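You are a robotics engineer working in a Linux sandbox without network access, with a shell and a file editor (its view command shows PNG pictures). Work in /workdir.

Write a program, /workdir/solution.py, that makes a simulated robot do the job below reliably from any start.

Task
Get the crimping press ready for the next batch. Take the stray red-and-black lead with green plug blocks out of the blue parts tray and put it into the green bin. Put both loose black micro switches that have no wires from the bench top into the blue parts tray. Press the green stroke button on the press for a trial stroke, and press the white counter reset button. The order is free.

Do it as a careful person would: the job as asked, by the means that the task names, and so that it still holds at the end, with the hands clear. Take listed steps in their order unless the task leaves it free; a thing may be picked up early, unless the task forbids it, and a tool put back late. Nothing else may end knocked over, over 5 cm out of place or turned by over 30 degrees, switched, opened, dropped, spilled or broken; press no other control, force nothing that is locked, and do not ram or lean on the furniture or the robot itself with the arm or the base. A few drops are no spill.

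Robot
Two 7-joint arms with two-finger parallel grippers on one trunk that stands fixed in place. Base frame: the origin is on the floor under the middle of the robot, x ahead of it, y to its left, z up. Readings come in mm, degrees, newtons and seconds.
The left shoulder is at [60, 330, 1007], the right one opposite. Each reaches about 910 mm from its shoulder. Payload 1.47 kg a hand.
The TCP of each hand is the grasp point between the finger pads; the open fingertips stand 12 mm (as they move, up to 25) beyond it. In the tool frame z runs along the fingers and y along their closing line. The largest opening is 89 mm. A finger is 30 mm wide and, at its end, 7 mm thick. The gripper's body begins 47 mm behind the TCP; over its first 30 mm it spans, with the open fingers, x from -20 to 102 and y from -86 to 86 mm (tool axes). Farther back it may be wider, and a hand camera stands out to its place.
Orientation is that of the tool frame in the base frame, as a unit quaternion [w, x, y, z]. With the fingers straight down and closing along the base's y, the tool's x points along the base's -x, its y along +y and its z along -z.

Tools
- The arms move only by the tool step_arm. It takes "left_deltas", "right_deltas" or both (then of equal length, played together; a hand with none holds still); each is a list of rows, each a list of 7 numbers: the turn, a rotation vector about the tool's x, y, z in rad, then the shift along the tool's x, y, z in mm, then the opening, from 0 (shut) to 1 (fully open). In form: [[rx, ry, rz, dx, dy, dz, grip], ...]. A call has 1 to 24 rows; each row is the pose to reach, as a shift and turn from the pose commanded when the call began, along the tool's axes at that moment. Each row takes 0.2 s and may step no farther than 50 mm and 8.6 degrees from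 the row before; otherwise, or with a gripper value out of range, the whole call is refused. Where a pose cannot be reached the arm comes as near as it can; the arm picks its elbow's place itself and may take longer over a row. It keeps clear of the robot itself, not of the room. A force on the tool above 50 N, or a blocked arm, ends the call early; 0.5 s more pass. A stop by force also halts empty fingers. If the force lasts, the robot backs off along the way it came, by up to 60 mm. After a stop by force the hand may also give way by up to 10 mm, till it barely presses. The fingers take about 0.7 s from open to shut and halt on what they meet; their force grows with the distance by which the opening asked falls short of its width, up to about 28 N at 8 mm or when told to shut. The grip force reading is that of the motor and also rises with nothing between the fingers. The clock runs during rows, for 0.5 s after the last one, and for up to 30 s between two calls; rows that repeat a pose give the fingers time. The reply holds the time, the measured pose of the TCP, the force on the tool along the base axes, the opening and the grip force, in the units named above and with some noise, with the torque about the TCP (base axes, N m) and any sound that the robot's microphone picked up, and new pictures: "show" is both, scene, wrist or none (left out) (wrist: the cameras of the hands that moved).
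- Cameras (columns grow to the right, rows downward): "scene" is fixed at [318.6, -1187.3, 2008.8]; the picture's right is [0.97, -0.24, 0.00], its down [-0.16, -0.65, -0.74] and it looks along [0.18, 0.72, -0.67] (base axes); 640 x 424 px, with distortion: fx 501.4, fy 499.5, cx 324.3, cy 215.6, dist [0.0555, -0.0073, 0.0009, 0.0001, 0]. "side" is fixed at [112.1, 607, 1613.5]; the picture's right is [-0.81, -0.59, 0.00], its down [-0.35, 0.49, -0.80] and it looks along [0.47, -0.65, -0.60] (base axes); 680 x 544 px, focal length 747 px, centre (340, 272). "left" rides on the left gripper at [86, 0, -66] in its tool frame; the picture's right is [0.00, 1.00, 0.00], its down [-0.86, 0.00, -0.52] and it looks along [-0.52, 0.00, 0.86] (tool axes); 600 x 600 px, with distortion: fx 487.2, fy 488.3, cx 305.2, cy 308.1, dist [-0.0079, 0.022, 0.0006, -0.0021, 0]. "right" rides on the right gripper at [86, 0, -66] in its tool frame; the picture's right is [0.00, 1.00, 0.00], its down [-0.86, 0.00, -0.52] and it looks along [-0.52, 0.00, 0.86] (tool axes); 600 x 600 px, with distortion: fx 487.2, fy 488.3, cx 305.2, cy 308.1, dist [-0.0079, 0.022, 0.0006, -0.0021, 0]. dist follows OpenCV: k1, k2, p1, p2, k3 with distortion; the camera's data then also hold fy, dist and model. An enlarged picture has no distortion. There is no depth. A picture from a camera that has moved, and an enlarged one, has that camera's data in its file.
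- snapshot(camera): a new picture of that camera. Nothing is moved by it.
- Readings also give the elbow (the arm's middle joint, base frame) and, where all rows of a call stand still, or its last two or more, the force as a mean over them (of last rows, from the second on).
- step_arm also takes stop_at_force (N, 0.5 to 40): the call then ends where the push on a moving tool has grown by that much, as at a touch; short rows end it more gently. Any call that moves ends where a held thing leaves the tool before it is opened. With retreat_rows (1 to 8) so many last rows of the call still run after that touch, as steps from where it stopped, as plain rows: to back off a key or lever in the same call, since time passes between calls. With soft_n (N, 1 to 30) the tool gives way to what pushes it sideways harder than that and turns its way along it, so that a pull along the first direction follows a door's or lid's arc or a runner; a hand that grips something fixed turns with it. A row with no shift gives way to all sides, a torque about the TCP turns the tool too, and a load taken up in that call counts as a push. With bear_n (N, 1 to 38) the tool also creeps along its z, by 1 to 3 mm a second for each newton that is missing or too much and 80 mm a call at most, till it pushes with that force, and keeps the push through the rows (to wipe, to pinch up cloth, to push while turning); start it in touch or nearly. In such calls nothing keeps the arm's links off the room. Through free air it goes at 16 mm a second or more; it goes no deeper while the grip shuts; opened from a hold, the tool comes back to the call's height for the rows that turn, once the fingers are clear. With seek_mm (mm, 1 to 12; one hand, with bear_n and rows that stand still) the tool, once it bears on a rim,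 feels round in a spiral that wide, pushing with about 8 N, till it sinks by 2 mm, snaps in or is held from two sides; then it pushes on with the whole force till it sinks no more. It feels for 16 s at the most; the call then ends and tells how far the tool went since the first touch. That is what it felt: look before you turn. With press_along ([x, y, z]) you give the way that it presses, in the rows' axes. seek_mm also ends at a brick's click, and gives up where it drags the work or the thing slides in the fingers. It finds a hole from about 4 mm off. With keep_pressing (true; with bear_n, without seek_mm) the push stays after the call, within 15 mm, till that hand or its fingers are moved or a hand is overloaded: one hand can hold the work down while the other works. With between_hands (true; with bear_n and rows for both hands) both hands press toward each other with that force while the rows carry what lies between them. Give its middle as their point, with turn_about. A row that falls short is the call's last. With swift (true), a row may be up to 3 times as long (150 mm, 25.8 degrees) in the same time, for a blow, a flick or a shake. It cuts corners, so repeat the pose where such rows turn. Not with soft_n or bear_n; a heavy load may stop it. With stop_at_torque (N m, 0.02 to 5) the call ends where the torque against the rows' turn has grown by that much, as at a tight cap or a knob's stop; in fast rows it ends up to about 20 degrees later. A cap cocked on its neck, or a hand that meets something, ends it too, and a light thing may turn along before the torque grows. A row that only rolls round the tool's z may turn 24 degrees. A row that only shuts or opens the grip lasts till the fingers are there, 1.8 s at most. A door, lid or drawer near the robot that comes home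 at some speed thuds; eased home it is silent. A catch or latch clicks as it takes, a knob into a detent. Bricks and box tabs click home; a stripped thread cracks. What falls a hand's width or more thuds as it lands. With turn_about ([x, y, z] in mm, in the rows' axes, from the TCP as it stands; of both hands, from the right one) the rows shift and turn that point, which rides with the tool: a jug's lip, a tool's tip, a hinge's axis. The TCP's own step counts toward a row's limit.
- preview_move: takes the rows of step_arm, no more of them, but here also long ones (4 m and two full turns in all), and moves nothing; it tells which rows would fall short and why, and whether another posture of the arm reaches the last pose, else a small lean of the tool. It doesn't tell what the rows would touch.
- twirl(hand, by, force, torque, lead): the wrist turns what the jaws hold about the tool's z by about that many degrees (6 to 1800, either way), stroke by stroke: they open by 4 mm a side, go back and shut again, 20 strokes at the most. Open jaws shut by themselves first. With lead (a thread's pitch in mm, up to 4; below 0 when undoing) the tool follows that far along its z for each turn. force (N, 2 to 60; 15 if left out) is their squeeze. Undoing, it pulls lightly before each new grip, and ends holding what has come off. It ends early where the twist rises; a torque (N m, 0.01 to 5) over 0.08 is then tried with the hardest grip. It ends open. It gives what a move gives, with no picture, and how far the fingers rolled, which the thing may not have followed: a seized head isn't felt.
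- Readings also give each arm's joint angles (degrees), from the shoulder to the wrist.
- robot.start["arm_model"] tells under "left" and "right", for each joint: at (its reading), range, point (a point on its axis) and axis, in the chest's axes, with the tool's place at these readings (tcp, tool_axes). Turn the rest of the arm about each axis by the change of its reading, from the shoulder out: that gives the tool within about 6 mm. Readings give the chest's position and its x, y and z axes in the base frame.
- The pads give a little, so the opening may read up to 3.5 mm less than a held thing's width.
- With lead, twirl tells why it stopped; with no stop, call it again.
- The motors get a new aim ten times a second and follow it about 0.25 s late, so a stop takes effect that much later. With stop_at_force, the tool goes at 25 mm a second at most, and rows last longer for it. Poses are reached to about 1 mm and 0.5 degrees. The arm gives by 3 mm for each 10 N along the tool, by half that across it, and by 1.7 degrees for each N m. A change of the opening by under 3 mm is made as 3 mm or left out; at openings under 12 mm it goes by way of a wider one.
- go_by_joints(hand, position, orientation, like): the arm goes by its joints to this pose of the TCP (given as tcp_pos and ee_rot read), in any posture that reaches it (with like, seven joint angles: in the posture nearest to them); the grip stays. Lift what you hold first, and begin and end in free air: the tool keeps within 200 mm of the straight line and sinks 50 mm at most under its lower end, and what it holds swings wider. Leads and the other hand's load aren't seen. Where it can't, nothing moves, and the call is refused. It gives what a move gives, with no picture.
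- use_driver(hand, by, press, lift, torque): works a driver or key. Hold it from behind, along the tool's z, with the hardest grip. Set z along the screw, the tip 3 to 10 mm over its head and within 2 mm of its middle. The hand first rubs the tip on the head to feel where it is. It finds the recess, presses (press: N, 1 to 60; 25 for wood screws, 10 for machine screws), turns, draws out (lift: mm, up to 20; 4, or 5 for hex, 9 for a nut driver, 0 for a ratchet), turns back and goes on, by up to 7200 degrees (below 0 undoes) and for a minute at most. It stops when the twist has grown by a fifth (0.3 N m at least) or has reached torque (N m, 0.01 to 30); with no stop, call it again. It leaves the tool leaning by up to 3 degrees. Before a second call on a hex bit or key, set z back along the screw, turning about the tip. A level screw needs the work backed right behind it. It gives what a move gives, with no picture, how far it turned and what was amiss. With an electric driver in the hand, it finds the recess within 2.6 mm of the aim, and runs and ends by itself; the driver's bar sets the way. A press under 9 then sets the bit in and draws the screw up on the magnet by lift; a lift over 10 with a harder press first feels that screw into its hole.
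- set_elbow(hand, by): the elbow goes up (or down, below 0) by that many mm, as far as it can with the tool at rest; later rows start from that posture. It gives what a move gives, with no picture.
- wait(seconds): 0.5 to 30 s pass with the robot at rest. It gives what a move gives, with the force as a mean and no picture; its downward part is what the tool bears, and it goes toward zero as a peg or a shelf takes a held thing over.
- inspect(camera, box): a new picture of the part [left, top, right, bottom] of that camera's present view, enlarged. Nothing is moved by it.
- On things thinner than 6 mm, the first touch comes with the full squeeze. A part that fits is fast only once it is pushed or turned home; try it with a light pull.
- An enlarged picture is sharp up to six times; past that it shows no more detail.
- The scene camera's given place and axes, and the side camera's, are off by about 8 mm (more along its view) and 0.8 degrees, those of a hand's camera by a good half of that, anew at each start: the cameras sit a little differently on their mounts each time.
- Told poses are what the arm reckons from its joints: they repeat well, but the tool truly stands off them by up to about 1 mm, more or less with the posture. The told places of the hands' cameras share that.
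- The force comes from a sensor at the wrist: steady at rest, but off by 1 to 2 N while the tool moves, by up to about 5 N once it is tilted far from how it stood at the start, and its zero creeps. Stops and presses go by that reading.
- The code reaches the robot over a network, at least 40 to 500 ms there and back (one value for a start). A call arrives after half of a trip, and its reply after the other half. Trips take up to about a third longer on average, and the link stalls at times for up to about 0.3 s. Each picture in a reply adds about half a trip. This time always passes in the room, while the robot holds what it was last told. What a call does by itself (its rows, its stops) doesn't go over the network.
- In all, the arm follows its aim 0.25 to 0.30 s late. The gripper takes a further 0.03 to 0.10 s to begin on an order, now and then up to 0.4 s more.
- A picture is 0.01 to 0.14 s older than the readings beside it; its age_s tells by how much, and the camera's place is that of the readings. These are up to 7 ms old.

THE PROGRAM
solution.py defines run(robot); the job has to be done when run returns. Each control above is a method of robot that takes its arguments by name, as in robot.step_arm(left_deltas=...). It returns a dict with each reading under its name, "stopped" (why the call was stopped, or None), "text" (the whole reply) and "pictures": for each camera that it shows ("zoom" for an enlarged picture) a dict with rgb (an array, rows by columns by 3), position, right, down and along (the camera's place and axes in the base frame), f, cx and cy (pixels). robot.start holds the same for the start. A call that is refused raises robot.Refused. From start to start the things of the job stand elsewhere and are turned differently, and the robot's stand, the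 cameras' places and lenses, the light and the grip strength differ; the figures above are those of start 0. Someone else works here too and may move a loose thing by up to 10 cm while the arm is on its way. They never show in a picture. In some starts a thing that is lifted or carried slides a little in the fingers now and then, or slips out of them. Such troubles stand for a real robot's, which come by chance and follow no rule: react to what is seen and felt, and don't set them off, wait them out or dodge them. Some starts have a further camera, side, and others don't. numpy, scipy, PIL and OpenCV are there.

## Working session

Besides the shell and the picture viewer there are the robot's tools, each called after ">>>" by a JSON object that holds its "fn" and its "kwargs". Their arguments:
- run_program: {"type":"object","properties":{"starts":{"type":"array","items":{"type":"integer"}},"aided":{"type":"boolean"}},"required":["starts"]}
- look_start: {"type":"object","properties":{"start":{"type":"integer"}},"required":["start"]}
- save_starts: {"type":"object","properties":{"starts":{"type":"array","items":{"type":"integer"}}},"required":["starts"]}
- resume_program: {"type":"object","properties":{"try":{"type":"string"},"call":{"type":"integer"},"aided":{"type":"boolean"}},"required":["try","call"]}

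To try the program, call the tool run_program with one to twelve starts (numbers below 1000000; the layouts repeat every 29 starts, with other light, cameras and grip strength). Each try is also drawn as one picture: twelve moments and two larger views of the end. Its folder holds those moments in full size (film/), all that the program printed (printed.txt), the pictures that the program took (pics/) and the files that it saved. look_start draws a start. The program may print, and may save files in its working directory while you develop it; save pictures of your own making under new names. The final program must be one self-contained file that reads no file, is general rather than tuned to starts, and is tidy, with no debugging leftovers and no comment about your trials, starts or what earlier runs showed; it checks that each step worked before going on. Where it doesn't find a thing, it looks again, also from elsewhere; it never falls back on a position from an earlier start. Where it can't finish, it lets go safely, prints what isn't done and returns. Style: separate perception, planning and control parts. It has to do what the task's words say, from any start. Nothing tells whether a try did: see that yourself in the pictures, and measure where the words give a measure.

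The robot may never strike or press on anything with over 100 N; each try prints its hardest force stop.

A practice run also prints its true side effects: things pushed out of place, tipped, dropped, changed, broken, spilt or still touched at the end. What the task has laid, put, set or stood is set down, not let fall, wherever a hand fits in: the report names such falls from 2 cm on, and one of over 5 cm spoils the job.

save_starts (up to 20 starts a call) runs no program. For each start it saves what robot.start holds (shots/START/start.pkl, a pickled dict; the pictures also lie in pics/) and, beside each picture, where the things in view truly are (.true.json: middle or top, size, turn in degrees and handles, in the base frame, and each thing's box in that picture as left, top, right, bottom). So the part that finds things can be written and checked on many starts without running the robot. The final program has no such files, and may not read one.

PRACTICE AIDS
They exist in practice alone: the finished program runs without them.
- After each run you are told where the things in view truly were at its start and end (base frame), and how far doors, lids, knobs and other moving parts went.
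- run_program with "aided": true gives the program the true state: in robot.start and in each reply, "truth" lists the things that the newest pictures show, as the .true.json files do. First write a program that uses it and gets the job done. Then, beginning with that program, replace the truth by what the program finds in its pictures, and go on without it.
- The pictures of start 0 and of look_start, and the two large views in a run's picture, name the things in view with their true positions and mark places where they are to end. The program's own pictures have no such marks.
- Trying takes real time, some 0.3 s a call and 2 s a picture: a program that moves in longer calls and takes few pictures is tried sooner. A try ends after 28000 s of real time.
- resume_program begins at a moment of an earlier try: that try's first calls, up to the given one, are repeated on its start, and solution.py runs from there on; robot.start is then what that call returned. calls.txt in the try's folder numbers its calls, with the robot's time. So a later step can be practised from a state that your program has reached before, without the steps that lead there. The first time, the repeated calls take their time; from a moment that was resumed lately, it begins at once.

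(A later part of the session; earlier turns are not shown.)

```bash
cd /workdir && cat src/0* src/10_geometry.py src/20_models.py src/30_camera.py 2>/dev/null
```

```text
"""Get the crimping press ready for the next batch.

The left hand runs a trial stroke and resets the counter. The right hand moves the
stray lead from the blue tray to the green bin, and the two loose micro switches
from the bench to the tray. Everything is found with the hand cameras.

Lengths are in mm, angles in radians and forces in N, all in the base frame.
"""
from contextlib import suppress
from copy import copy
from dataclasses import dataclass, field, replace
from functools import lru_cache
from itertools import combinations, product

import cv2
import numpy as np
from scipy import ndimage, optimize
from scipy.spatial.transform import Rotation


# ======================================================================================
# Geometry
# ======================================================================================

UP = np.array([0.0, 0.0, 1.0])
rad = np.radians


def unit(v):
    return v / np.linalg.norm(v, axis=-1, keepdims=True)


def wrap(angle):
    return (angle + np.pi) % (2 * np.pi) - np.pi


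def heading(yaw):
    return np.array([np.cos(yaw), np.sin(yaw), 0.0])


def yaw_of(v):
    return np.arctan2(v[1], v[0])


def at_height(point, z):
    return np.array([point[0], point[1], z], float)


def turned(vector):
    return Rotation.from_rotvec(vector).as_matrix()


def turned_about_z(yaw):
    c, s = np.cos(yaw), np.sin(yaw)
    return np.array([[c, -s, 0.0], [s, c, 0.0], [0.0, 0.0, 1.0]])


@dataclass
class Placement:
    """Where an upright thing stands: the origin of its model and its turn about z."""
    origin: np.ndarray
    yaw: float

    def to_base(self, points):
        return np.asarray(points, float) @ turned_about_z(self.yaw).T + self.origin

    def to_local(self, points):
        return (np.asarray(points, float) - self.origin) @ turned_about_z(self.yaw)


@dataclass
class Pose:
    """A tool pose. With the fingers down, the camera is on the side `yaw`; then the
    fingers swing toward the level vector `lean`, by its length."""
    position: np.ndarray
    yaw: float
    lean: np.ndarray = field(default_factory=lambda: np.zeros(3))

    @property
    def axes(self):
        return turned(np.cross(self.lean, UP)) @ turned_about_z(self.yaw) @ np.diag([1.0, -1.0, -1.0])

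    @staticmethod
    def from_axes(position, axes):
        level = at_height(axes[:, 2], 0.0)
        sine = np.linalg.norm(level)
        lean = level / max(sine, 1e-9) * np.arctan2(sine, -axes[2, 2])
        return Pose(np.asarray(position, float), yaw_of(turned(np.cross(UP, lean)) @ axes[:, 0]), lean)

    def shifted(self, shift):
        return replace(self, position=self.position + shift)

    def backed(self, distance):
        return self.shifted(-distance * self.axes[:, 2])


# ======================================================================================
# Models of the hand and of the things in the cell
# ======================================================================================

FULL_OPENING = 89.0
CAMERA_ON_TOOL = np.array([86.0, 0.0, -66.0])
CAMERA_SQUINT = rad(31.0)            # between the camera's axis and the fingers
FINGER_HALF_WIDTH, FINGER_THICKNESS = 16.5, 7.0
WRIST_BEHIND_TOOL, WRIST_OFFSET, WRIST_REACH = 247.0, 76.0, 641.0
ROLL_LIMIT = rad(155)
REST_PLACE = np.array([300.0, 0.0, 150.0])                   # of the tool, from the shoulder
REST_POSTURE = [0.0, -31.0, 0.0, 114.0, 0.0, 97.0, 0.0]      # joint angles in degrees
GIVE = 0.3                           # of the arm along the tool, in mm for each newton


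def tip_length(opening):
    """How far the fingertips stand beyond the TCP; the fingers swing on 55 mm links."""
    return np.sqrt(55.0 ** 2 - (opening / 2 - 9.0) ** 2) - 30.0


def finger_boxes(opening):
    """Pads, finger backs, links and knuckles, as pairs of corners in the tool frame."""
    tip, gap = tip_length(opening), opening / 2
    one_side = [((-FINGER_HALF_WIDTH, gap, tip - 42), (FINGER_HALF_WIDTH, gap + FINGER_THICKNESS, tip)),
                ((-10, gap, tip - 42), (10, gap + 13, tip - 10)),
                ((-14, gap * 0.7, -50), (14, gap + 22, tip - 38)),
                ((-7, 30, -55 - 0.6 * gap), (7, 53 + 0.8 * gap, tip - 56))]
    return [np.array(box, float) * [1, side, 1] for box in one_side for side in (1, -1)]


HAND_BODY = [np.array(box, float) for box in (
    ((-27, -53, -85), (29, 53, -47)), ((-39, -53, -157), (38, 53, -85)),
    ((-58, -22, -122), (-33, 22, -84)), ((-45, -56, -290), (45, 45, -157)),
    ((38, -6, -128), (80, 6, -95)), ((74, -14, -100), (100, 14, -68)), ((90, -14, -100), (111, 14, -78)))]


def corners(box):
    return np.array(list(product(*np.transpose(box))))


def rounded_outline(half_x, half_y, radius, z):
    return [(sx * (half_x - radius + radius * np.cos(a)), sy * (half_y - radius + radius * np.sin(a)), z)
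            for sx, sy in product((1, -1), repeat=2) for a in rad([0, 30, 60, 90])]


@dataclass(frozen=True)
class Container:
    """An open box with its long side along x and its origin on the bench under its middle.
    Sizes are half lengths. `play` is how far it may stand off its known place without harm."""
    rim: tuple
    foot: tuple
    inside: tuple
    corner: float
    height: float
    floor: float
    play: float

    @property
    def outline(self):
        return np.array(rounded_outline(*self.rim, self.corner, self.height)
                        + rounded_outline(*self.foot, self.corner, 0.0))

    @property
    def walls(self):
        (x, y), (inner_x, inner_y) = self.rim, self.inside
        pair = (((inner_x, -y, 0), (x + 2, y, self.height)), ((-x, inner_y, 0), (x, y + 2, self.height)))
        return [np.array(box, float) * [side, side, 1] for box in pair for side in (1, -1)]

    def holds(self, placement, points, margin=0.0):
        return np.all(np.abs(placement.to_local(points)[..., :2]) < np.array(self.rim) - margin, axis=-1)


BIN = Container(rim=(115.5, 73), foot=(111, 69), inside=(106, 68), corner=5, height=125, floor=4, play=5.5)
TRAY = Container(rim=(182, 131), foot=(163, 112), inside=(165, 114), corner=15, height=80, floor=65, play=13)

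# The press has its origin in the stroke button, x into the machine and y to the left.
PRESS_HEIGHT = 378.0                 # of the buttons over the press's foot
BUTTON_HEIGHT = 5.0                  # of a button's face over its middle
RESET_PROUD = 2.7                    # how far the reset button's disc stands before that middle
STROKE_DIAMETER, RESET_DIAMETER, KNOB_DISTANCE = 22.0, 13.0, 101.0
COUNTER_WINDOW = ((-14.0, 30.0), (22.0, 41.0))
PRESS_BOXES = [np.array(box, float) for box in (
    ((-35, -70, -378), (420, 160, 95)),          # frame, head and flywheel
    ((-75, -100, -378), (0, 450, -290)),         # foot and feed
    ((-55, -20, -378), (0, 200, -90)),           # applicator
    ((-40, -215, -378), (-5, 0, -290)),          # spent carrier strip
    ((-105, 200, -378), (0, 480, 300)),          # strip guide
    ((-70, -190, 222), (-10, 395, 522)),         # terminal reel, in three steps
    ((-70, -148, 122), (-10, 353, 622)),
    ((-70, -48, 80), (-10, 253, 665)))]

WORK_AREA = np.array([(-245.0, -740.0), (190.0, -110.0)])    # the bench beside the press

FERRITE_LENGTH, FERRITE_RADIUS, RED_WIRE_SPAN = 29.0, 7.0, 147.0

# A micro switch has its origin in the body, x toward the lever and y along the body.
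SWITCH_BODY, SWITCH_RADIUS = np.array([11.5, 20.3, 6.5]), 20.0
SWITCH_HOLES, HOLE_RADIUS = ((-1.85, 4.8), (-1.85, -4.8)), 1.15
SLEEVE_TIPS = np.array([(-14.7, 7.4, 0.0), (-14.7, -0.7, 0.0)])
SWITCH_PARTS = (                     # middle, size, turn about z, brightness
    ((0.0, 0.0, 0.0), SWITCH_BODY, 0.0, 130),
    ((-10.2, 7.4, 0.0), (9.0, 3.0, 3.8), 0.0, 60),
    ((-10.2, -0.7, 0.0), (9.0, 3.0, 3.8), 0.0, 60),
    ((-7.8, -8.0, 0.0), (4.1, 0.9, 3.5), 0.0, 255),
    ((9.05, 0.15, 0.0), (0.8, 18.9, 4.0), rad(-17.3), 255))
SWITCH_RESTS = [turned([angle, 0.0, 0.0]) for angle in rad([0, 180, 90, -90])]


# ======================================================================================
# Perception: cameras
# ======================================================================================

class View:
    """A picture and its camera. `mount` is the camera's error on the hand: a shift and a
    rotation vector in the camera's own axes."""

    def __init__(self, picture, mount=np.zeros(6)):
        self.picture = picture
        self.rgb = np.ascontiguousarray(picture["rgb"])
        told = np.column_stack([picture["right"], picture["down"], picture["along"]])
        self.origin = np.asarray(picture["position"], float) + told @ mount[:3]
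        self.axes = told @ turned(mount[3:])
        self.focal = np.array([picture["f"], picture.get("fy", picture["f"])], float)
        self.centre = np.array([picture["cx"], picture["cy"]], float)
        self.distortion = np.asarray(picture.get("dist", np.zeros(5)), float)
        self.size = np.array(self.rgb.shape[1::-1])
        self.hidden = np.zeros(self.rgb.shape[:2], bool)

    def remounted(self, mount):
        view = View(self.picture, mount)
        view.hidden = self.hidden
        return view

    def _distorted(self, flat):
        k1, k2, p1, p2, k3 = self.distortion
        x, y = flat[..., 0], flat[..., 1]
        r2 = np.minimum(x * x + y * y, 2.0)
        gain = 1 + r2 * (k1 + r2 * (k2 + r2 * k3))
        return np.stack([x * gain + 2 * p1 * x * y + p2 * (r2 + 2 * x * x),
                         y * gain + 2 * p2 * x * y + p1 * (r2 + 2 * y * y)], -1)

    def project(self, points):
        local = (np.asarray(points, float) - self.origin) @ self.axes
        flat = local[..., :2] / np.maximum(local[..., 2:], 1.0)
        return self._distorted(flat) * self.focal + self.centre - 0.5

    def rays(self, pixels):
        seen = (np.asarray(pixels, float) + 0.5 - self.centre) / self.focal
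        flat = seen
        for _ in range(4):
            flat = flat + seen - self._distorted(flat)
        return unit(np.concatenate([flat, np.ones_like(flat[..., :1])], -1) @ self.axes.T)

    def on_level(self, pixels, z):
        rays = self.rays(pixels)
        return self.origin + rays * (z - self.origin[2]) / rays[..., 2:]

    def shows(self, points, margin=0):
        pixels = self.project(points)
        return np.all((pixels >= margin) & (pixels < self.size - margin), axis=-1)

    def sample(self, image, points):
        """The values of an image of this view at a two-dimensional array of points."""
        pixels = self.project(points).astype(np.float32)
        return cv2.remap(image, pixels[..., 0], pixels[..., 1], cv2.INTER_LINEAR, borderMode=cv2.BORDER_REPLICATE)

    def sees(self, points):
        """1 where points are in the picture and not behind the fingers, else 0."""
        return self.shows(points, 3) * self.sample((~self.hidden).astype(np.float32), points)

    def smoothly_sampled(self, points, pitch):
        """The picture at points `pitch` apart, smoothed as far as they are coarser than it."""
        pixels_per_step = self.focal[0] * pitch / np.linalg.norm(points.mean((0, 1)) - self.origin)
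        return self.sample(cv2.GaussianBlur(self.rgb.astype(np.float32), (0, 0), 0.4 * pixels_per_step), points)

    def laid_out(self, plan):
        return self.smoothly_sampled(plan.points, plan.pitch)


class Plan:
    """A square, level grid on which pictures are laid out as seen from above."""

    def __init__(self, centre, half_width, pitch):
        self.centre, self.pitch = np.asarray(centre, float), pitch
        self.middle = int(round(half_width / pitch))
        cells = np.arange(2 * self.middle + 1)
        self.points = self.to_base(np.stack(np.meshgrid(cells, cells), -1))

    def to_base(self, cells):
        level = (np.asarray(cells, float) - self.middle) * self.pitch
        return self.centre + np.concatenate([level, np.zeros_like(level[..., :1])], -1)

    def to_cells(self, points):
        return (np.asarray(points, float) - self.centre)[..., :2] / self.pitch + self.middle

    def disc(self, diameter):
        size = int(round(diameter / self.pitch)) | 1
        return cv2.getStructuringElement(cv2.MORPH_ELLIPSE, (size, size))


def filled_hull(shape, pixels):
    mask = np.zeros(shape, np.uint8)
    return cv2.fillConvexPoly(mask, cv2.convexHull(np.round(np.clip(pixels, -9000, 9000)).astype(np.int32)), 1)


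def meeting_points(origins_a, rays_a, origins_b, rays_b):
    """Where pairs of rays come closest, and by how much they miss each other."""
    normal = np.cross(rays_a, rays_b)
    square = np.maximum(np.sum(normal * normal, -1, keepdims=True), 1e-9)
    between = origins_b - origins_a
    along_a = np.sum(np.cross(between, rays_b) * normal, -1, keepdims=True) / square
    along_b = np.sum(np.cross(between, rays_a) * normal, -1, keepdims=True) / square
    middle = (origins_a + along_a * rays_a + origins_b + along_b * rays_b) / 2
    return middle, np.sum(between * normal, -1) / np.sqrt(square[..., 0])


def off_ray(view, through, point):
    """How far a point lies off the ray from a view through another point."""
    return np.linalg.norm(np.cross(unit(through - view.origin), point - view.origin))


def triangulate(views, points):
    """The point nearest to the rays from each view through its own point, and the worst miss."""
    rays = [unit(point - view.origin) for view, point in zip(views, points)]
    across = [np.eye(3) - np.outer(ray, ray) for ray in rays]
    best = np.linalg.lstsq(sum(across), sum(a @ v.origin for a, v in zip(across, views)), rcond=None)[0]
    return best, max(np.linalg.norm(a @ (best - v.origin)) for a, v in zip(across, views))


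def details(view, axes):
    """Rays to the details of a picture, and their descriptors. The picture is first turned to
    look along common axes, so that details compare well between views."""
    focal, half = 520.0, 440
    middle = view.axes[:, 2] @ axes

    def rays(pixels):
        flat = (pixels - half) / focal + middle[:2] / middle[2]
        return np.concatenate([flat, np.ones_like(flat[..., :1])], -1) @ axes.T

    cells = np.arange(2 * half)
    points = view.origin + 500 * rays(np.stack(np.meshgrid(cells, cells), -1))
    grey = view.sample(cv2.cvtColor(view.rgb, cv2.COLOR_RGB2GRAY), points)
    grey = (255 * np.sqrt(grey / 255)).astype(np.uint8)
    sift = cv2.SIFT_create(nfeatures=3000, contrastThreshold=0.008)
    found = {p.pt: p for p in sift.detect(grey, view.shows(points, 12).astype(np.uint8))}.values()
    for point in found:
        point.angle = 0
    found, descriptors = sift.compute(grey, list(found))
    return unit(rays(np.reshape([p.pt for p in found], (-1, 2)) - 0.25)), descriptors


def matched_rays(views, axes):
    """For each pair of views, the two views and their rays to the same details."""
    seen = [(view, *details(view, axes)) for view in views]
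    for (view_a, rays_a, marks_a), (view_b, rays_b, marks_b) in combinations(seen, 2):
        if min(len(rays_a), len(rays_b)) < 10:
            continue
        pairs = [(best.queryIdx, best.trainIdx)
                 for best, second in cv2.BFMatcher().knnMatch(marks_a, marks_b, k=2)
                 if best.distance < 0.7 * second.distance]
        if len(pairs) >= 8:
            first, second = np.transpose(pairs)
            yield (view_a, rays_a[first]), (view_b, rays_b[second])


def calibrate(pictures, facing):
    """The mount error of a hand camera that makes the rays to matched details meet, and the
    places of those details. The pictures all look roughly along `facing`."""
    right = unit(np.cross([0.0, 1.0, 0.0], facing))
    axes = np.column_stack([right, np.cross(facing, right), facing])
    matches = list(matched_rays([View(picture) for picture in pictures], axes))
    if not matches:
        return np.zeros(6), np.zeros((0, 3))
    sides = [(np.array([view.origin for view, rays in side for _ in rays]),
              np.array([view.axes for view, rays in side for _ in rays]),
              np.vstack([rays @ view.axes for view, rays in side])) for side in zip(*matches)]
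    counts = np.array([len(rays) for (_, rays), _ in matches])
    weight = np.repeat(np.minimum(1.0, np.sqrt(30 / counts)), counts)

    def rays(mount):
        for origins, cameras, local in sides:
            yield origins + cameras @ mount[:3]
            yield np.einsum("nij,nj->ni", cameras, local @ turned(mount[3:]).T)

    spread = np.array([3.0, 3.0, 3.0, 0.005, 0.005, 0.005])
    mount = np.zeros(6)
    for gate in (20.0, 4.0, 1.5):
        origins_a, rays_a, origins_b, rays_b = rays(mount)
        points, miss = meeting_points(origins_a, rays_a, origins_b, rays_b)
        depth = np.sum((points - origins_a) * rays_a, -1)
        keep = (np.abs(miss) < gate) & (depth > 150) & (depth < 800)
        keep &= np.linalg.norm(np.cross(rays_a, rays_b), axis=1) > 0.12

        def residuals(scaled):
            miss = meeting_points(*rays(scaled * spread))[1][keep]
            return np.concatenate([2 * weight[keep] * miss / np.sqrt(1 + np.abs(miss) / (gate / 4)), scaled])

        mount = optimize.least_squares(residuals, mount / spread).x * spread
    return mount, meeting_points(*rays(mount))[0][keep]
```

```bash
cd /workdir && cat src/40_press.py src/45_containers.py src/50_switches.py
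```

```text
# ======================================================================================
# Perception: colours and the press's panel
# ======================================================================================

def purity(rgb, channel, blur=0.7):
    """By what share a colour channel exceeds both others."""
    smooth = cv2.GaussianBlur(rgb.astype(np.float32), (0, 0), blur)
    own = smooth[..., channel]
    return (own - np.delete(smooth, channel, axis=-1).max(-1)) / (own + 8)


def is_red(rgb):
    return purity(rgb, 0) > 0.36


def is_green(rgb):
    return purity(rgb, 1) > 0.31


def is_blue(rgb):
    return purity(rgb, 2) > 0.25


def is_plug(rgb):
    """The plug blocks are a yellower green than the bin."""
    red, green, blue = np.moveaxis(cv2.GaussianBlur(rgb.astype(np.float32), (0, 0), 0.7), -1, 0)
    return (green - red > 0.27 * green) & (red - blue > 0.15 * green) & (green > 60)


def averaged(image, region):
    """The mean of an image over a region around each of its cells."""
    kernel = region.astype(np.float32) / region.sum()
    return cv2.filter2D(image.astype(np.float32), -1, kernel, borderType=cv2.BORDER_CONSTANT)


def blobs(mask, least_area):
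    """The connected parts of a mask as (centre, area, own mask), the largest first."""
    _, labels, stats, centres = cv2.connectedComponentsWithStats(mask.astype(np.uint8))
    areas = stats[:, cv2.CC_STAT_AREA]
    return [(centres[k], areas[k], labels == k) for k in np.argsort(-areas) if k and areas[k] >= least_area]


def hand_mask(view, pose, opening, margin=9):
    """Where the hand's own fingers hide the picture."""
    mask = np.max([filled_hull(view.rgb.shape[:2], view.project(corners(box) @ pose.axes.T + pose.position))
                   for box in finger_boxes(opening)], axis=0)
    return cv2.dilate(mask, np.ones((2 * margin + 1, 2 * margin + 1), np.uint8)) > 0


def controls_in(view):
    """Rough places of the green stroke button and the white reset button, or None.

    The stroke button is the round green thing that has the red power knob level with it,
    the right distance to its left. The reset button is the bright disc between the two."""
    grey = cv2.cvtColor(view.rgb, cv2.COLOR_RGB2GRAY).astype(np.float32)
    reds = blobs(is_red(view.rgb), 100)
    for centre, area, mask in blobs(purity(view.rgb, 1) > 0.17, 120):
        radius = cv2.minEnclosingCircle(cv2.findNonZero(mask.astype(np.uint8)))[1]
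        if area < 0.65 * np.pi * radius ** 2:
            continue
        ray = view.rays(centre)
        stroke = view.origin + ray * view.focal[0] * STROKE_DIAMETER / (2 * radius) / (ray @ view.axes[:, 2])
        for red_centre, red_area, _ in reds:
            red_ray = view.rays(red_centre)
            line = view.origin + red_ray * (stroke[0] - view.origin[0]) / red_ray[0] - stroke
            if abs(line[1] - KNOB_DISTANCE) > 28 or abs(line[2]) > 10 or not 0.7 < red_area / area < 3.0:
                continue
            scale = line[1] / KNOB_DISTANCE
            across, up = np.meshgrid(np.arange(-22, 22.1, 0.5), np.arange(-16, 16.1, 0.5))
            patch = stroke + line / 2 + scale * np.stack([0 * up, across, up], -1)
            radii = np.hypot(*np.mgrid[-10:10.1:0.5, -10:10.1:0.5])
            disc = (radii < RESET_DIAMETER / 2).astype(np.float32)
            match = cv2.matchTemplate(view.sample(grey, patch), disc, cv2.TM_CCOEFF_NORMED)
            _, best, _, (column, row) = cv2.minMaxLoc(match)
            if best > 0.55:
                return stroke, patch[row + 20, column + 20]
    return None


@dataclass
class Panel:
    press: Placement
    stroke: np.ndarray
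    reset: np.ndarray


def locate_panel(views):
    """The panel, from the views that show both buttons, or None."""
    seen = [(view, *found) for view in views if (found := controls_in(view)) is not None]
    if len(seen) < 2:
        return None
    cameras, strokes, resets = zip(*seen)
    (stroke, miss_stroke), (reset, miss_reset) = triangulate(cameras, strokes), triangulate(cameras, resets)
    if max(miss_stroke, miss_reset) > 5 or abs(np.linalg.norm(reset - stroke) - KNOB_DISTANCE / 2) > 6:
        return None
    yaw = yaw_of(reset - stroke) - yaw_of([-RESET_PROUD, KNOB_DISTANCE / 2])
    return Panel(Placement(stroke, yaw), stroke, reset + RESET_PROUD * heading(yaw))


def counter_digits(view, panel):
    """The counter's glowing digits as an image of fixed size, or None where none are seen."""
    (y0, y1), (z0, z1) = COUNTER_WINDOW
    y, z = np.meshgrid(np.arange(y1 + 8, y0 - 8, -0.25), np.arange(z1 + 8, z0 - 8, -0.25))
    patch = view.sample(view.rgb, panel.press.to_base(np.stack([0 * y + 4, y, z], -1))).astype(np.float32)
    glow = np.maximum(patch[..., 0] - patch[..., 2], 0)
    lit = glow > max(50.0, 0.5 * glow.max())
    if lit.sum() < 400:
        return None
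    left, top, width, height = cv2.boundingRect(lit.astype(np.uint8))
    digits = cv2.resize(glow[top:top + height, left:left + width] / glow.max(), (96, 32))
    return cv2.GaussianBlur(digits, (0, 0), 1.0)


def likeness(image, part):
    """How well `part`, less its border, matches `image` somewhere."""
    return cv2.matchTemplate(image, part[2:-2, 3:-3], cv2.TM_CCOEFF_NORMED).max()


def counter_changed(before, after):
    return before is not None and after is not None and likeness(before[:, -26:], after[:, -26:]) < 0.75


def counter_is_zero(digits):
    """All four digits look alike, and are hollow."""
    if digits is None:
        return False
    hollow = digits[12:20, 9:13].mean() < 0.5 * digits[12:20, :22].max()
    return hollow and all(likeness(digits[:, k:k + 28], digits[:, :24]) > 0.8 for k in (22, 46, 68))


# ======================================================================================
# Perception: bench, tray and bin
# ======================================================================================

def bench_level(points, expected):
    """The bench's height: the lowest dense layer among triangulated details."""
    heights = points[np.abs(points[:, 2] - expected) < 25, 2]
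    if len(heights) < 25:
        return None
    layer = heights[np.abs(heights - np.median(heights)) < 9]
    return float(np.percentile(layer, 17))


def fit_container(view, model, mask, level):
    """The placement at which a container's outline fits a blob of its colour, as
    (placement, share of the outline that was seen and fits), or None.

    Blob and model are compared by how far they extend in each direction of the picture.
    Directions in which the picture's border or the fingers cut the blob are left out."""
    cut = cv2.dilate(np.pad(view.hidden[2:-2, 2:-2], 2, constant_values=True).astype(np.uint8), np.ones((5, 5)))
    hull = cv2.convexHull(cv2.findNonZero(mask.astype(np.uint8)))[:, 0]
    angles = np.linspace(0, 2 * np.pi, 72, endpoint=False)
    directions = np.array([np.cos(angles), np.sin(angles)])
    outermost = hull[np.argmax(hull @ directions, axis=0)]
    extent = np.max(hull @ directions, axis=0) + 0.5
    whole = cut[outermost[:, 1], outermost[:, 0]] == 0
    if whole.sum() < 18:
        return None
    outline = model.outline

    def misfit(guess):
        pixels = view.project(Placement(at_height(guess, level), guess[2] / 100).to_base(outline))
        beyond = np.max(pixels @ directions, axis=0) - extent
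        return np.where(whole, beyond, np.minimum(beyond, 0))

    middle = view.on_level(hull.mean(0), level + model.height / 2)
    fits = [optimize.least_squares(misfit, [middle[0], middle[1], 100 * yaw], loss="soft_l1", max_nfev=40)
            for yaw in rad([0, 45, 90, 135])]
    best = min(fits, key=lambda fit: fit.cost)
    best = optimize.least_squares(misfit, best.x, loss="cauchy", f_scale=1.5)
    fitting = whole & (np.abs(best.fun) < 4)
    if fitting.sum() < 0.75 * whole.sum() or best.fun.min() < -25:
        return None
    return Placement(at_height(best.x, level), best.x[2] / 100), fitting.mean()


def colour_mask(view, model):
    mask = is_blue(view.rgb) if model is TRAY else is_green(view.rgb) & ~is_plug(view.rgb)
    return cv2.morphologyEx((mask & ~view.hidden).astype(np.uint8), cv2.MORPH_OPEN, np.ones((3, 3), np.uint8))


def find_container(views, model, level):
    """The tray's or the bin's placement, from the views that agree with the fullest one, or None."""
    fits = []
    for view in views:
        joined = cv2.morphologyEx(colour_mask(view, model), cv2.MORPH_CLOSE, np.ones((7, 7), np.uint8))
        fits += [fit for _, _, blob in blobs(joined, 4000)[:3]
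                 if (fit := fit_container(view, model, blob, level)) is not None and fit[1] > 0.38]
    if not fits:
        return None
    best, _ = max(fits, key=lambda fit: fit[1])
    offsets = np.array([[*(other.origin - best.origin), 50 * wrap(2 * (other.yaw - best.yaw))] for other, _ in fits])
    weights = [share ** 2 for _, share in fits] * (np.linalg.norm(offsets, axis=1) < 12)
    offset = np.average(offsets, axis=0, weights=weights)
    return Placement(best.origin + offset[:3], best.yaw + offset[3] / 100)


def silhouette(view, model, placement, margin):
    """Where a container that is wider by `margin` would hide the picture."""
    outline = model.outline + margin * np.sign(model.outline) * [1, 1, 0]
    return filled_hull(view.rgb.shape[:2], view.project(placement.to_base(outline))) > 0


def is_still_there(view, model, placement):
    """Whether a container's colour ends where it should, as far as a close view shows its rim."""
    mask = colour_mask(view, model)
    deep, inner, outer, far = (silhouette(view, model, placement, margin)
                               for margin in (-model.play - 6, -model.play, model.play, model.play + 8))
    rim, beside = mask[inner & ~deep & ~view.hidden], mask[far & ~outer & ~view.hidden]
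    return rim.sum() >= 0.55 * rim.size - 200 and beside.sum() <= 0.1 * beside.size + 200


@dataclass
class Cell:
    """What is known of the bench: the press, the bench's height and the containers."""
    press: Placement
    level: float
    places: dict = field(default_factory=dict)

    @property
    def bench(self):
        return Placement(at_height(self.press.origin, self.level), self.press.yaw)

    @property
    def obstacles(self):
        return [(self.press, PRESS_BOXES)] + [(placement, model.walls) for model, placement in self.places.items()]

    def holder(self, point):
        """The container that a point lies over, or None."""
        return next((model for model, placement in self.places.items() if model.holds(placement, point)), None)

    def floor_under(self, point):
        holder = self.holder(point)
        return self.level + (holder.floor if holder else 0.0)

    def resting_place(self, view, pixel, height):
        """Where a thing is that is seen at a pixel and rests `height` over the bench or a container's floor."""
        for model in self.places:
            point = view.on_level(pixel, self.level + model.floor + height)
            if self.holder(point) is model:
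                return point
        return view.on_level(pixel, self.level + height)

    def bench_view(self, view):
        """The view with the containers counted among what hides the bench."""
        masked = copy(view)
        masked.hidden = np.any([view.hidden] + [silhouette(view, *container, 3.0)
                                                for container in self.places.items()], axis=0)
        return masked

    def is_near_work(self, points, margin=150.0):
        local = self.bench.to_local(points)[..., :2]
        return np.all((local > WORK_AREA[0] - [0, margin]) & (local < WORK_AREA[1] + margin), axis=-1)


# ======================================================================================
# Perception: micro switches
# ======================================================================================

FINE_PITCH = 0.4


def edge_field(rgb, pitch):
    """The edges of an image as two channels: the cosine and sine of twice their direction,
    scaled by how sharp they are. Grey against green counts as much as dark against bright."""
    logs = np.log(rgb.astype(np.float32) + 15)
    tint = logs[..., 1] - (logs[..., 0] + logs[..., 2]) / 2
    doubled, energy = 0, 0.16 ** 2
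    for channel, gain, blur in ((logs.mean(-1), 1.0, 0.6), (tint, 2.2, 1.0)):
        smooth = cv2.GaussianBlur(channel, (0, 0), blur)
        dx, dy = (cv2.Sobel(smooth, cv2.CV_32F, *order, scale=gain / (8 * pitch)) for order in ((1, 0), (0, 1)))
        doubled, energy = doubled + np.dstack([dx * dx - dy * dy, 2 * dx * dy]), energy + dx * dx + dy * dy
    return doubled / energy[..., None]


def correlation(edges, model):
    """How well a model's edges fit at each place. The model is first balanced over the
    directions, so that a bundle of parallel wires scores nothing."""
    strength = np.linalg.norm(model, axis=-1, keepdims=True)
    balanced = model - strength * model.sum((0, 1)) / strength.sum()
    return cv2.matchTemplate(edges, balanced, cv2.TM_CCORR) / np.sum(balanced * model)


@lru_cache(maxsize=None)
def switch_faces():
    """The model's faces as (corners, normal, brightness, holes, middle of their part)."""
    faces = []
    angles = np.linspace(0, 2 * np.pi, 12, endpoint=False)
    ring = HOLE_RADIUS * np.column_stack([np.cos(angles), np.sin(angles), 0 * angles])
    for (middle, size, yaw, brightness), axis, side in product(SWITCH_PARTS, range(3), (1, -1)):
        square = np.roll([(side, 1, 1), (side, 1, -1), (side, -1, -1), (side, -1, 1)], axis, axis=1)
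        outline = Placement(np.array(middle), yaw).to_base(square * np.array(size) / 2)
        holes = [ring + [*hole, outline[0, 2]] for hole in SWITCH_HOLES if size is SWITCH_BODY and axis == 2]
        faces.append((outline, side * turned_about_z(yaw)[:, axis], brightness, holes, middle))
    return faces


def drawn_switch(axes, sight):
    """The edges of a switch with the given axes, as laid out on a level plan through its middle
    from the direction `sight`."""
    fine, half = 3, int(SWITCH_RADIUS / FINE_PITCH)
    image = np.full((fine * (2 * half + 1),) * 2 + (3,), (85, 110, 85), np.uint8)
    flatten = axes.T @ np.array([[1.0, 0.0], [0.0, 1.0], -sight[:2] / sight[2]]) * fine / FINE_PITCH
    toward = sight @ axes

    def fill(outline, brightness):
        cells = np.round(16 * (outline @ flatten + (len(image) - 1) / 2)).astype(np.int32)
        cv2.fillConvexPoly(image, cells, (brightness,) * 3, shift=4)

    def nearness(face):
        x, y, _ = face[4]
        return np.sign(x) * toward[0], y * toward[1]

    facing = [face for face in switch_faces() if face[1] @ toward > 0]
    for outline, normal, brightness, holes, _ in sorted(facing, key=nearness):
        fill(outline, brightness * (0.4 + 0.6 * abs(normal @ axes[2])))
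        for hole in holes:
            fill(hole, 10)
    return edge_field(cv2.resize(image, None, fx=1 / fine, fy=1 / fine, interpolation=cv2.INTER_AREA), FINE_PITCH)


@dataclass
class Switch:
    centre: np.ndarray
    axes: np.ndarray
    likeness: float
    wiring: float = 1.0

    @property
    def is_loose(self):
        return self.likeness > 0.44 and self.wiring < 0.45

    @property
    def points(self):
        return np.vstack([face[0] for face in switch_faces()]) @ self.axes.T + self.centre


def resting_height(axes):
    return np.abs(axes[2]) @ SWITCH_BODY / 2


def match_switches(view, spot, reach, poses):
    """For each of the model's poses, its best match within `reach` of a spot on the bench."""
    fields = {}
    for axes in poses:
        height = round(resting_height(axes), 1)
        if height not in fields:
            plan = Plan(spot + height * UP, reach + SWITCH_RADIUS, FINE_PITCH)
            fields[height] = plan, edge_field(view.laid_out(plan), FINE_PITCH) * view.sees(plan.points)[..., None]
        plan, edges = fields[height]
        model = drawn_switch(axes, unit(view.origin - plan.centre))
        scores = correlation(edges, model)
        _, best, _, cell = cv2.minMaxLoc(scores)
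        yield Switch(plan.to_base(np.add(cell, len(model) // 2)), axes, best)


def wiring(view, switch):
    """How plainly a wire runs on from the sleeve that shows the least of one: 0 to 1."""
    along, across = np.meshgrid(np.arange(-2.0, 9.0, FINE_PITCH), np.arange(-4.0, 4.1, FINE_PITCH))
    outward = -switch.axes[:, 0]
    sideways = unit(np.cross(outward, view.origin - switch.centre))
    traces = []
    for tip in SLEEVE_TIPS @ switch.axes.T + switch.centre:
        points = tip + along[..., None] * outward + across[..., None] * sideways
        lengthwise = -edge_field(view.smoothly_sampled(points, FINE_PITCH), FINE_PITCH)[..., 0]
        lengthwise[view.sees(points) == 0] = 1.0
        fan = (np.abs(across) < 1.5 + 0.3 * along) * np.maximum(lengthwise, 0)
        traces.append(fan.max(0)[(along[0] > 1.5) & (along[0] < 5.5)].mean())
    return float(min(traces))


def refined(view, switch, level, reach):
    """The best match that is shifted and turned only a little from the given one."""
    turns = [turned_about_z(yaw) @ switch.axes for yaw in rad(np.arange(-8, 9, 2))]
    return max(match_switches(view, at_height(switch.centre, level), reach, turns), key=lambda match: match.likeness)


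def switches_near(view, spot, reach, rests=SWITCH_RESTS):
    """The switches that a close view shows around a spot on the bench, the plainest first."""
    poses = [turned_about_z(yaw) @ rest for rest in rests for yaw in rad(np.arange(0, 360, 6))]
    found = []
    for rough in sorted(match_switches(view, spot, reach, poses), key=lambda match: -match.likeness):
        if rough.likeness > 0.33 and all(np.linalg.norm((rough.centre - other.centre)[:2]) > 11 for other in found):
            switch = refined(view, rough, spot[2], reach=2.0)
            found.append(replace(switch, wiring=wiring(view, switch)))
    return found


def switch_again(view, switch, level):
    """The switch as the view from over it places it, or None if it is gone.
    It is taken to be where it was if the view does not show enough of that place."""
    if view.sees(switch.points[None]).mean() < 0.7:
        return switch
    again = refined(view, switch, level, reach=6.0)
    return again if again.likeness > 0.3 else None


def busy_spots(views, cell):
    """Spots on the bench where every view shows edges of many directions, as on a switch.
    Those that lie alone and have no colour come first."""
    plan = Plan(cell.bench.to_base([*np.mean(WORK_AREA, axis=0), 3.0]), 400, 1.0)
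    disc = plan.disc(21)
    busy, colour, count = np.full(plan.points.shape[:2], np.inf, np.float32), 0, 0
    for view in views:
        rgb, seen = view.laid_out(plan), cell.bench_view(view).sees(plan.points)
        edges = edge_field(rgb, 0.6) * seen[..., None]
        mixed = averaged(np.linalg.norm(edges, axis=-1), disc) - np.linalg.norm(averaged(edges, disc), axis=-1)
        whole = averaged(seen, disc) > 0.9
        busy, count = np.where(whole, np.minimum(busy, mixed), busy), count + whole
        colour = np.maximum(colour, averaged((is_red(rgb) | is_plug(rgb)) * seen, disc))
    busy = cv2.GaussianBlur(np.nan_to_num(busy, posinf=0.0), (0, 0), 2.0)
    peaks = (busy > 0.08) & (busy >= cv2.dilate(busy, plan.disc(21))) & cell.is_near_work(plan.points, 0.0)
    doubt = (averaged(busy, plan.disc(71)) + 0.03) / (busy + 1e-3) + 10 * colour + 0.15 * (count < 2)
    return list(plan.points[peaks][np.argsort(doubt[peaks])] - 3 * UP)


class Clutter:
    """What lies on the bench around a switch: wires count a little, other switches a lot."""

    def __init__(self, view, switch, level):
        self.plan = plan = Plan(at_height(switch.centre, level + 3), 55, FINE_PITCH)
        shape = plan.points.shape[:2]
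        own = filled_hull(shape, plan.to_cells(view.on_level(view.project(switch.points), plan.centre[2])))
        edges = np.linalg.norm(edge_field(view.laid_out(plan), FINE_PITCH), axis=-1)
        self.wires = edges * view.sees(plan.points) * (cv2.dilate(own, plan.disc(3)) == 0)
        solid = np.zeros(shape, np.uint8)
        for other in switches_near(view, at_height(switch.centre, level), 38, SWITCH_RESTS[:2]):
            if np.linalg.norm((other.centre - switch.centre)[:2]) > 12 and other.likeness > 0.38:
                for part in np.split(other.points, len(SWITCH_PARTS)):
                    solid |= filled_hull(shape, plan.to_cells(part))
        self.solid = np.clip(1 - ndimage.distance_transform_edt(1 - solid) * FINE_PITCH / 4, 0, 1) * solid.max()

    def cost(self, points):
        columns, rows = np.clip(np.round(self.plan.to_cells(points)), 0, 2 * self.plan.middle).astype(int).T
        return 10 * self.wires[rows, columns].mean() + 9 * self.solid[rows, columns].max()
```

```bash
cd /workdir && cat src/70_planning.py src/75_grasps.py
```

```text
# ======================================================================================
# Planning: routes and viewpoints
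# ======================================================================================

@lru_cache(maxsize=None)
def hand_points(opening):
    """Points all over the hand's surface, in the tool frame."""
    points = []
    for box in finger_boxes(opening) + HAND_BODY:
        axes = [np.linspace(a, b, int(abs(b - a) / 10) + 2) for a, b in np.transpose(box)]
        grid = np.stack(np.meshgrid(*axes), -1).reshape(-1, 3)
        points.append(grid[np.any(np.isclose(grid, box[0]) | np.isclose(grid, box[1]), axis=1)])
    return np.vstack(points)


def distance_to(obstacles, points):
    """From each point to the nearest obstacle; obstacles are (placement, boxes) pairs."""
    nearest = np.full(len(points), np.inf)
    for placement, boxes in obstacles:
        local = placement.to_local(points)
        for box in boxes:
            outside = np.abs(local - box.mean(0)) - np.abs(box[1] - box[0]) / 2
            signed = np.linalg.norm(np.maximum(outside, 0), axis=1) + np.minimum(outside.max(1), 0)
            nearest = np.minimum(nearest, signed)
    return nearest


@dataclass
class Reach:
    """What one arm can get to. Its wrist rolls to either side of `rest_roll`, which is
    counted from the line between the shoulder and the tool."""
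    shoulder: np.ndarray
    rest_roll: float

    def bearing(self, position):
        return yaw_of(position - self.shoulder)

    def roll(self, pose):
        return wrap(pose.yaw - self.bearing(pose.position) - self.rest_roll)

    def wrist(self, pose):
        along = pose.axes[:, 2]
        behind = pose.position - WRIST_BEHIND_TOOL * along
        home = self.shoulder - behind
        return behind + WRIST_OFFSET * unit(home - (home @ along) * along)

    def stretches_to(self, pose, slack=0.0):
        return np.linalg.norm(self.wrist(pose) - self.shoulder) < WRIST_REACH + slack

    def allows(self, pose):
        return abs(self.roll(pose)) < ROLL_LIMIT and self.stretches_to(pose)

    def between(self, start, goal, stride, turn=rad(7.0)):
        """Evenly spaced poses up to `goal`, which roll the way that the wrist can."""
        swing = self.roll(goal) - self.roll(start) + self.bearing(goal.position) - self.bearing(start.position)
        shift, tilt = goal.position - start.position, goal.lean - start.lean
        count = max(1, int(np.ceil(max(np.linalg.norm(shift) / stride, (abs(swing) + np.linalg.norm(tilt)) / turn))))
        return [Pose(start.position + share * shift, start.yaw + share * swing, start.lean + share * tilt)
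                for share in np.arange(1, count + 1) / count]


NO_LOAD = np.zeros((0, 3))


class Planner:
    """Finds routes and viewpoints for one arm among obstacles."""

    def __init__(self, reach, obstacles):
        self.reach, self.obstacles = reach, obstacles

    def clearance(self, pose, opening, load=NO_LOAD):
        """Of the hand, the wrist and a load given as points in the tool frame."""
        points = np.vstack([hand_points(int(np.ceil(opening))), load]) @ pose.axes.T + pose.position
        wrist = self.reach.wrist(pose)
        forearm = np.array([wrist, wrist + 100 * unit(self.reach.shoulder + 200 * UP - wrist)])
        return min(distance_to(self.obstacles, points).min(), distance_to(self.obstacles, forearm).min() - 65)

    def is_free(self, poses, opening, margin, load=NO_LOAD):
        path = [pose for start, goal in zip(poses, poses[1:]) for pose in self.reach.between(start, goal, 20, rad(10))]
        return (all(self.reach.stretches_to(pose, slack=3.0) for pose in path)
                and all(self.clearance(pose, opening, load) >= margin for pose in path))

    def within_reach(self, pose):
        """The pose drawn toward the shoulder, as little as the arm needs."""
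        inward = -heading(self.reach.bearing(pose.position))
        while not self.reach.stretches_to(pose) and np.linalg.norm((pose.position - self.reach.shoulder)[:2]) > 300:
            pose = pose.shifted(10 * inward)
        return pose

    def route(self, start, goal, opening, load=NO_LOAD):
        """Poses that lead from `start` to `goal`: straight, else raised, else drawn in as well."""
        room = min(self.clearance(pose, opening, load) for pose in (start, goal)) - 2
        top = max(start.position[2], goal.position[2])
        for margin in sorted({min(room, 25.0), min(room, 12.0)}, reverse=True):
            if self.is_free([start, goal], opening, margin, load):
                return [goal]
            for draw_in, rise in product((0, 40, 100, 180), (0, 15, 40, 80, 140)):
                via = [self.within_reach(replace(pose, position=at_height(pose.position, top + rise)
                                                 - draw_in * heading(self.reach.bearing(pose.position))))
                       for pose in (start, goal)]
                if self.is_free([start, *via, goal], opening, margin, load):
                    return [*via, goal]
        return None

    def has_sight(self, pose, target):
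        """Whether nothing stands between the hand's camera and the things around a target."""
        line = target + np.linspace(0.06, 0.6, 14)[:, None] * (pose.position + pose.axes @ CAMERA_ON_TOOL - target)
        return distance_to(self.obstacles, line).min() > 18

    def viewpoint(self, target, yaw, tilt, distance):
        """A free pose whose camera looks at `target` from about the given side, tilt and distance."""
        outward, options = heading(self.reach.bearing(target)), []
        for turn, nod, stretch, scale in product(rad([0, 20, -20, 40, -40, 70, -70, 110, -110, 160]), rad([0, -12]),
                                                 rad([0, 8, 16, 24]), (1.0, 0.88, 0.76)):
            lean = (CAMERA_SQUINT - tilt - nod) * heading(yaw + turn) + stretch * outward
            pose = viewing(target, yaw + turn, lean, distance * scale)
            if self.reach.allows(pose):
                blocked = not self.has_sight(pose, target)
                options.append((abs(turn) + 2 * abs(nod) + 2 * stretch + 2 * (1 - scale) + 3 * blocked, pose))
        return cheapest(options, lambda pose: self.clearance(pose, FULL_OPENING) > 35)


def cheapest(options, is_possible):
    """The possible one of (cost, choice) pairs that costs least, or None."""
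    return next((choice for _, choice in sorted(options, key=lambda option: option[0]) if is_possible(choice)), None)


def viewing(target, yaw, lean, distance):
    """The pose whose camera has `target` in the middle of its picture."""
    pose = Pose(target, yaw, lean)
    sight = np.array([-np.sin(CAMERA_SQUINT), 0.0, np.cos(CAMERA_SQUINT)])
    return pose.shifted(-pose.axes @ (distance * sight + CAMERA_ON_TOOL))


# ======================================================================================
# Planning: grasps and set-downs
# ======================================================================================

HOVER = 60.0                         # how far back the hand takes its last look before a grasp
OVER_BIN = BIN.height + 55.0         # how far over their floors the hand enters the containers
OVER_TRAY = TRAY.height - TRAY.floor + 28.0


@dataclass
class Grasp:
    """The pose at which the fingertips touch down, their opening, and the thing's width."""
    pose: Pose
    opening: float
    width: float


def touching_down(pose, opening, z):
    """The pose moved along the fingers until their lowest corner is at height `z`."""
    axes = pose.axes
    reach = np.abs(axes[2, :2]) @ [FINGER_HALF_WIDTH, opening / 2 + FINGER_THICKNESS]
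    lowest = pose.position[2] + tip_length(opening) * axes[2, 2] - reach
    return pose.backed((lowest - z) / axes[2, 2])


def bite(grasp, point):
    """How far the fingertips reach past a point."""
    return tip_length(grasp.opening) - (point - grasp.pose.position) @ grasp.pose.axes[:, 2]


def can_approach(planner, grasp, margin):
    poses = [grasp.pose.backed(distance) for distance in (0.0, HOVER / 2, HOVER)]
    return (all(planner.reach.allows(pose) for pose in poses)
            and all(planner.clearance(pose, grasp.opening) > margin for pose in poses))


def leaning(yaw, pitch, roll):
    return pitch * heading(yaw) + roll * heading(yaw + np.pi / 2)


def plan_lead_grasp(planner, lead):
    """Across the ferrite, as upright as reach and walls allow."""
    centre, options = lead.ferrite.origin, []
    pitches, rolls = rad(np.arange(-24, 25, 4)), rad(np.arange(-26, 27, 2))
    for flip, pitch, roll, rise in product((0.0, np.pi), pitches, rolls, (0, 4)):
        yaw = lead.ferrite.yaw + flip
        pose = Pose(centre, yaw, leaning(yaw, pitch, roll))
        pose = pose.shifted(np.clip(20 * pitch, -4, 4) * pose.axes[:, 0])
        grasp = Grasp(touching_down(pose, 27.0, centre[2] - FERRITE_RADIUS + rise), 27.0, 2 * FERRITE_RADIUS + 2)
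        options.append((0.3 * abs(planner.reach.roll(pose)) - bite(grasp, centre), grasp))
    grasps = (cheapest(options, lambda grasp: can_approach(planner, grasp, margin)) for margin in (10.0, 1.0))
    return next(filter(None, grasps), None)


def plan_drawing_nearer(planner, cell, lead, grasp):
    """At full stretch the hand leans, and gets only a shallow hold on the lead. In that case, the
    shift over the tray's heap that brings the lead nearest to the arm; else None."""
    if abs(grasp.pose.axes[2, 1]) < np.sin(rad(18)) or cell.holder(lead.ferrite.origin) is not TRAY:
        return None
    placement, outward, options = cell.places[TRAY], heading(planner.reach.bearing(lead.ferrite.origin)), []
    for x, y in product(np.linspace(-100, 100, 21), np.linspace(-70, 70, 15)):
        shift = at_height(placement.to_base([x, y, 0.0]) - lead.ferrite.origin, 0.0)
        if shift @ outward < -25 and TRAY.holds(placement, lead.outline + shift, margin=32).all():
            options.append((shift @ outward, shift))
    return cheapest(options, lambda shift: planner.clearance(grasp.pose.shifted(shift), grasp.opening) > 10)


def plan_switch_grasp(planner, switch, clutter, level, failed):
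    """On two faces of the body if there is room for that. Grasps like the `failed` ones cost more."""
    lever_yaw, points, options = yaw_of(switch.axes[:, 0]), switch.points, []
    crowding = 1.0 if abs(switch.axes[2, 2]) > 0.5 else 0.2      # one that stands on end rises above the clutter
    for turn, gap, slide in product(rad(np.arange(0, 360, 15)), (6.0, 3.5), (0.0, 5.0, -5.0, 10.0, -10.0)):
        yaw = lever_yaw + turn
        along, across = heading(yaw), heading(yaw + np.pi / 2)
        spread = (points - switch.centre) @ across
        opening = np.ptp(spread) + 2 * gap
        middle = switch.centre + (spread.max() + spread.min()) / 2 * across + slide * along
        x, y = np.meshgrid(np.linspace(-1, 1, 17) * FINGER_HALF_WIDTH,
                           opening / 2 + np.arange(1 - gap, FINGER_THICKNESS + 0.1, 1.5))
        swept = middle + np.outer([x, x], along) + np.outer([y, -y], across)
        cost = (4 * abs(np.sin(turn)) + 4 * abs(np.sin(2 * turn)) + 0.4 * (6 - gap) + 0.015 * slide ** 2
                + crowding * clutter.cost(swept) + 0.3 * abs(planner.reach.roll(Pose(middle, yaw)))
                + 1.5 * (not planner.has_sight(Pose(middle + (HOVER + 20) * UP, yaw), switch.centre))
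                + 4 * sum(abs(np.sin(yaw - other.pose.yaw)) < 0.2 for other in failed))
        for pitch, roll in product(rad([0, 8, -8, 16, -16, 24, -24]), rad([0, 5, -5])):
            pose = touching_down(Pose(middle, yaw, leaning(yaw, pitch, roll)), opening, level)
            grasp = Grasp(pose, opening, np.ptp(spread))
            depth = bite(grasp, switch.centre)
            if depth > -0.7:
                options.append((cost - 0.8 * min(depth, 3.3) + 3 * abs(pitch) + 3 * abs(roll), grasp))
    grasps = (cheapest(options, lambda grasp: can_approach(planner, grasp, margin)) for margin in (8.0, 3.0))
    return next(filter(None, grasps), None)


def as_load(lead, pose):
    """A lead's points in the tool frame, both as it lies and with its ends drooping."""
    droop = np.sum((lead.outline - lead.ferrite.origin) ** 2, axis=1) / 300
    return (np.vstack([lead.outline, lead.outline - np.outer(droop, UP)]) - pose.position) @ pose.axes


def plan_into_bin(planner, cell, opening, load):
    """The pose on the bin's floor that leaves the hand and the lead the most room."""
    placement, options = cell.places[BIN], []
    for flip, turn, pitch, x, y in product((0.0, np.pi), rad(np.arange(-18, 19, 6)), rad([0, 6, -6, 12, -12]),
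                                           (0, 8, -8, 16, -16), (0, 2, -2)):
        yaw = placement.yaw + flip + turn
        pose = Pose(placement.to_base([x, y, BIN.floor]), yaw, leaning(yaw, pitch, 0.0))
        pose = touching_down(pose, opening, cell.level + BIN.floor)
        if planner.reach.allows(pose) and planner.reach.allows(pose.shifted(OVER_BIN * UP)):
            room = np.array(BIN.inside) - np.abs(placement.to_local(load @ pose.axes.T + pose.position)[:, :2])
            hand = planner.clearance(pose, opening)
            options.append((-2 * min(hand, 12.0) - min(room.min(), 12.0) + 8 * abs(pitch)
                            + 0.3 * abs(planner.reach.roll(pose)), (pose, hand)))
    found = cheapest(options, lambda option: option[1] > 2.0)
    return found and found[0]


def plan_into_tray(planner, cell, start, opening, taken):
    """The nearest pose on the heap that is well inside the tray, well off the press and off the `taken` points."""
    placement, options = cell.places[TRAY], []
    for x, y, turn, lean in product(np.linspace(-110, 110, 7), np.linspace(-60, 60, 4),
                                    rad([0, 45, -45, 90, -90]), rad([0, 8, 16, 24])):
        spot = placement.to_base([x, y, TRAY.floor])
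        if all(np.linalg.norm((spot - point)[:2]) > 50 for point in taken):
            pose = Pose(spot, start.yaw + turn, lean * heading(planner.reach.bearing(spot)))
            options.append((np.linalg.norm(spot - start.position) + 60 * abs(turn) + 500 * lean,
                            touching_down(pose, opening, spot[2])))
    return cheapest(options, lambda pose: planner.reach.allows(pose.shifted(OVER_TRAY * UP))
                    and planner.clearance(pose, opening) > 15
                    and planner.clearance(pose.shifted(2 * OVER_TRAY * UP), opening) > 45)
```

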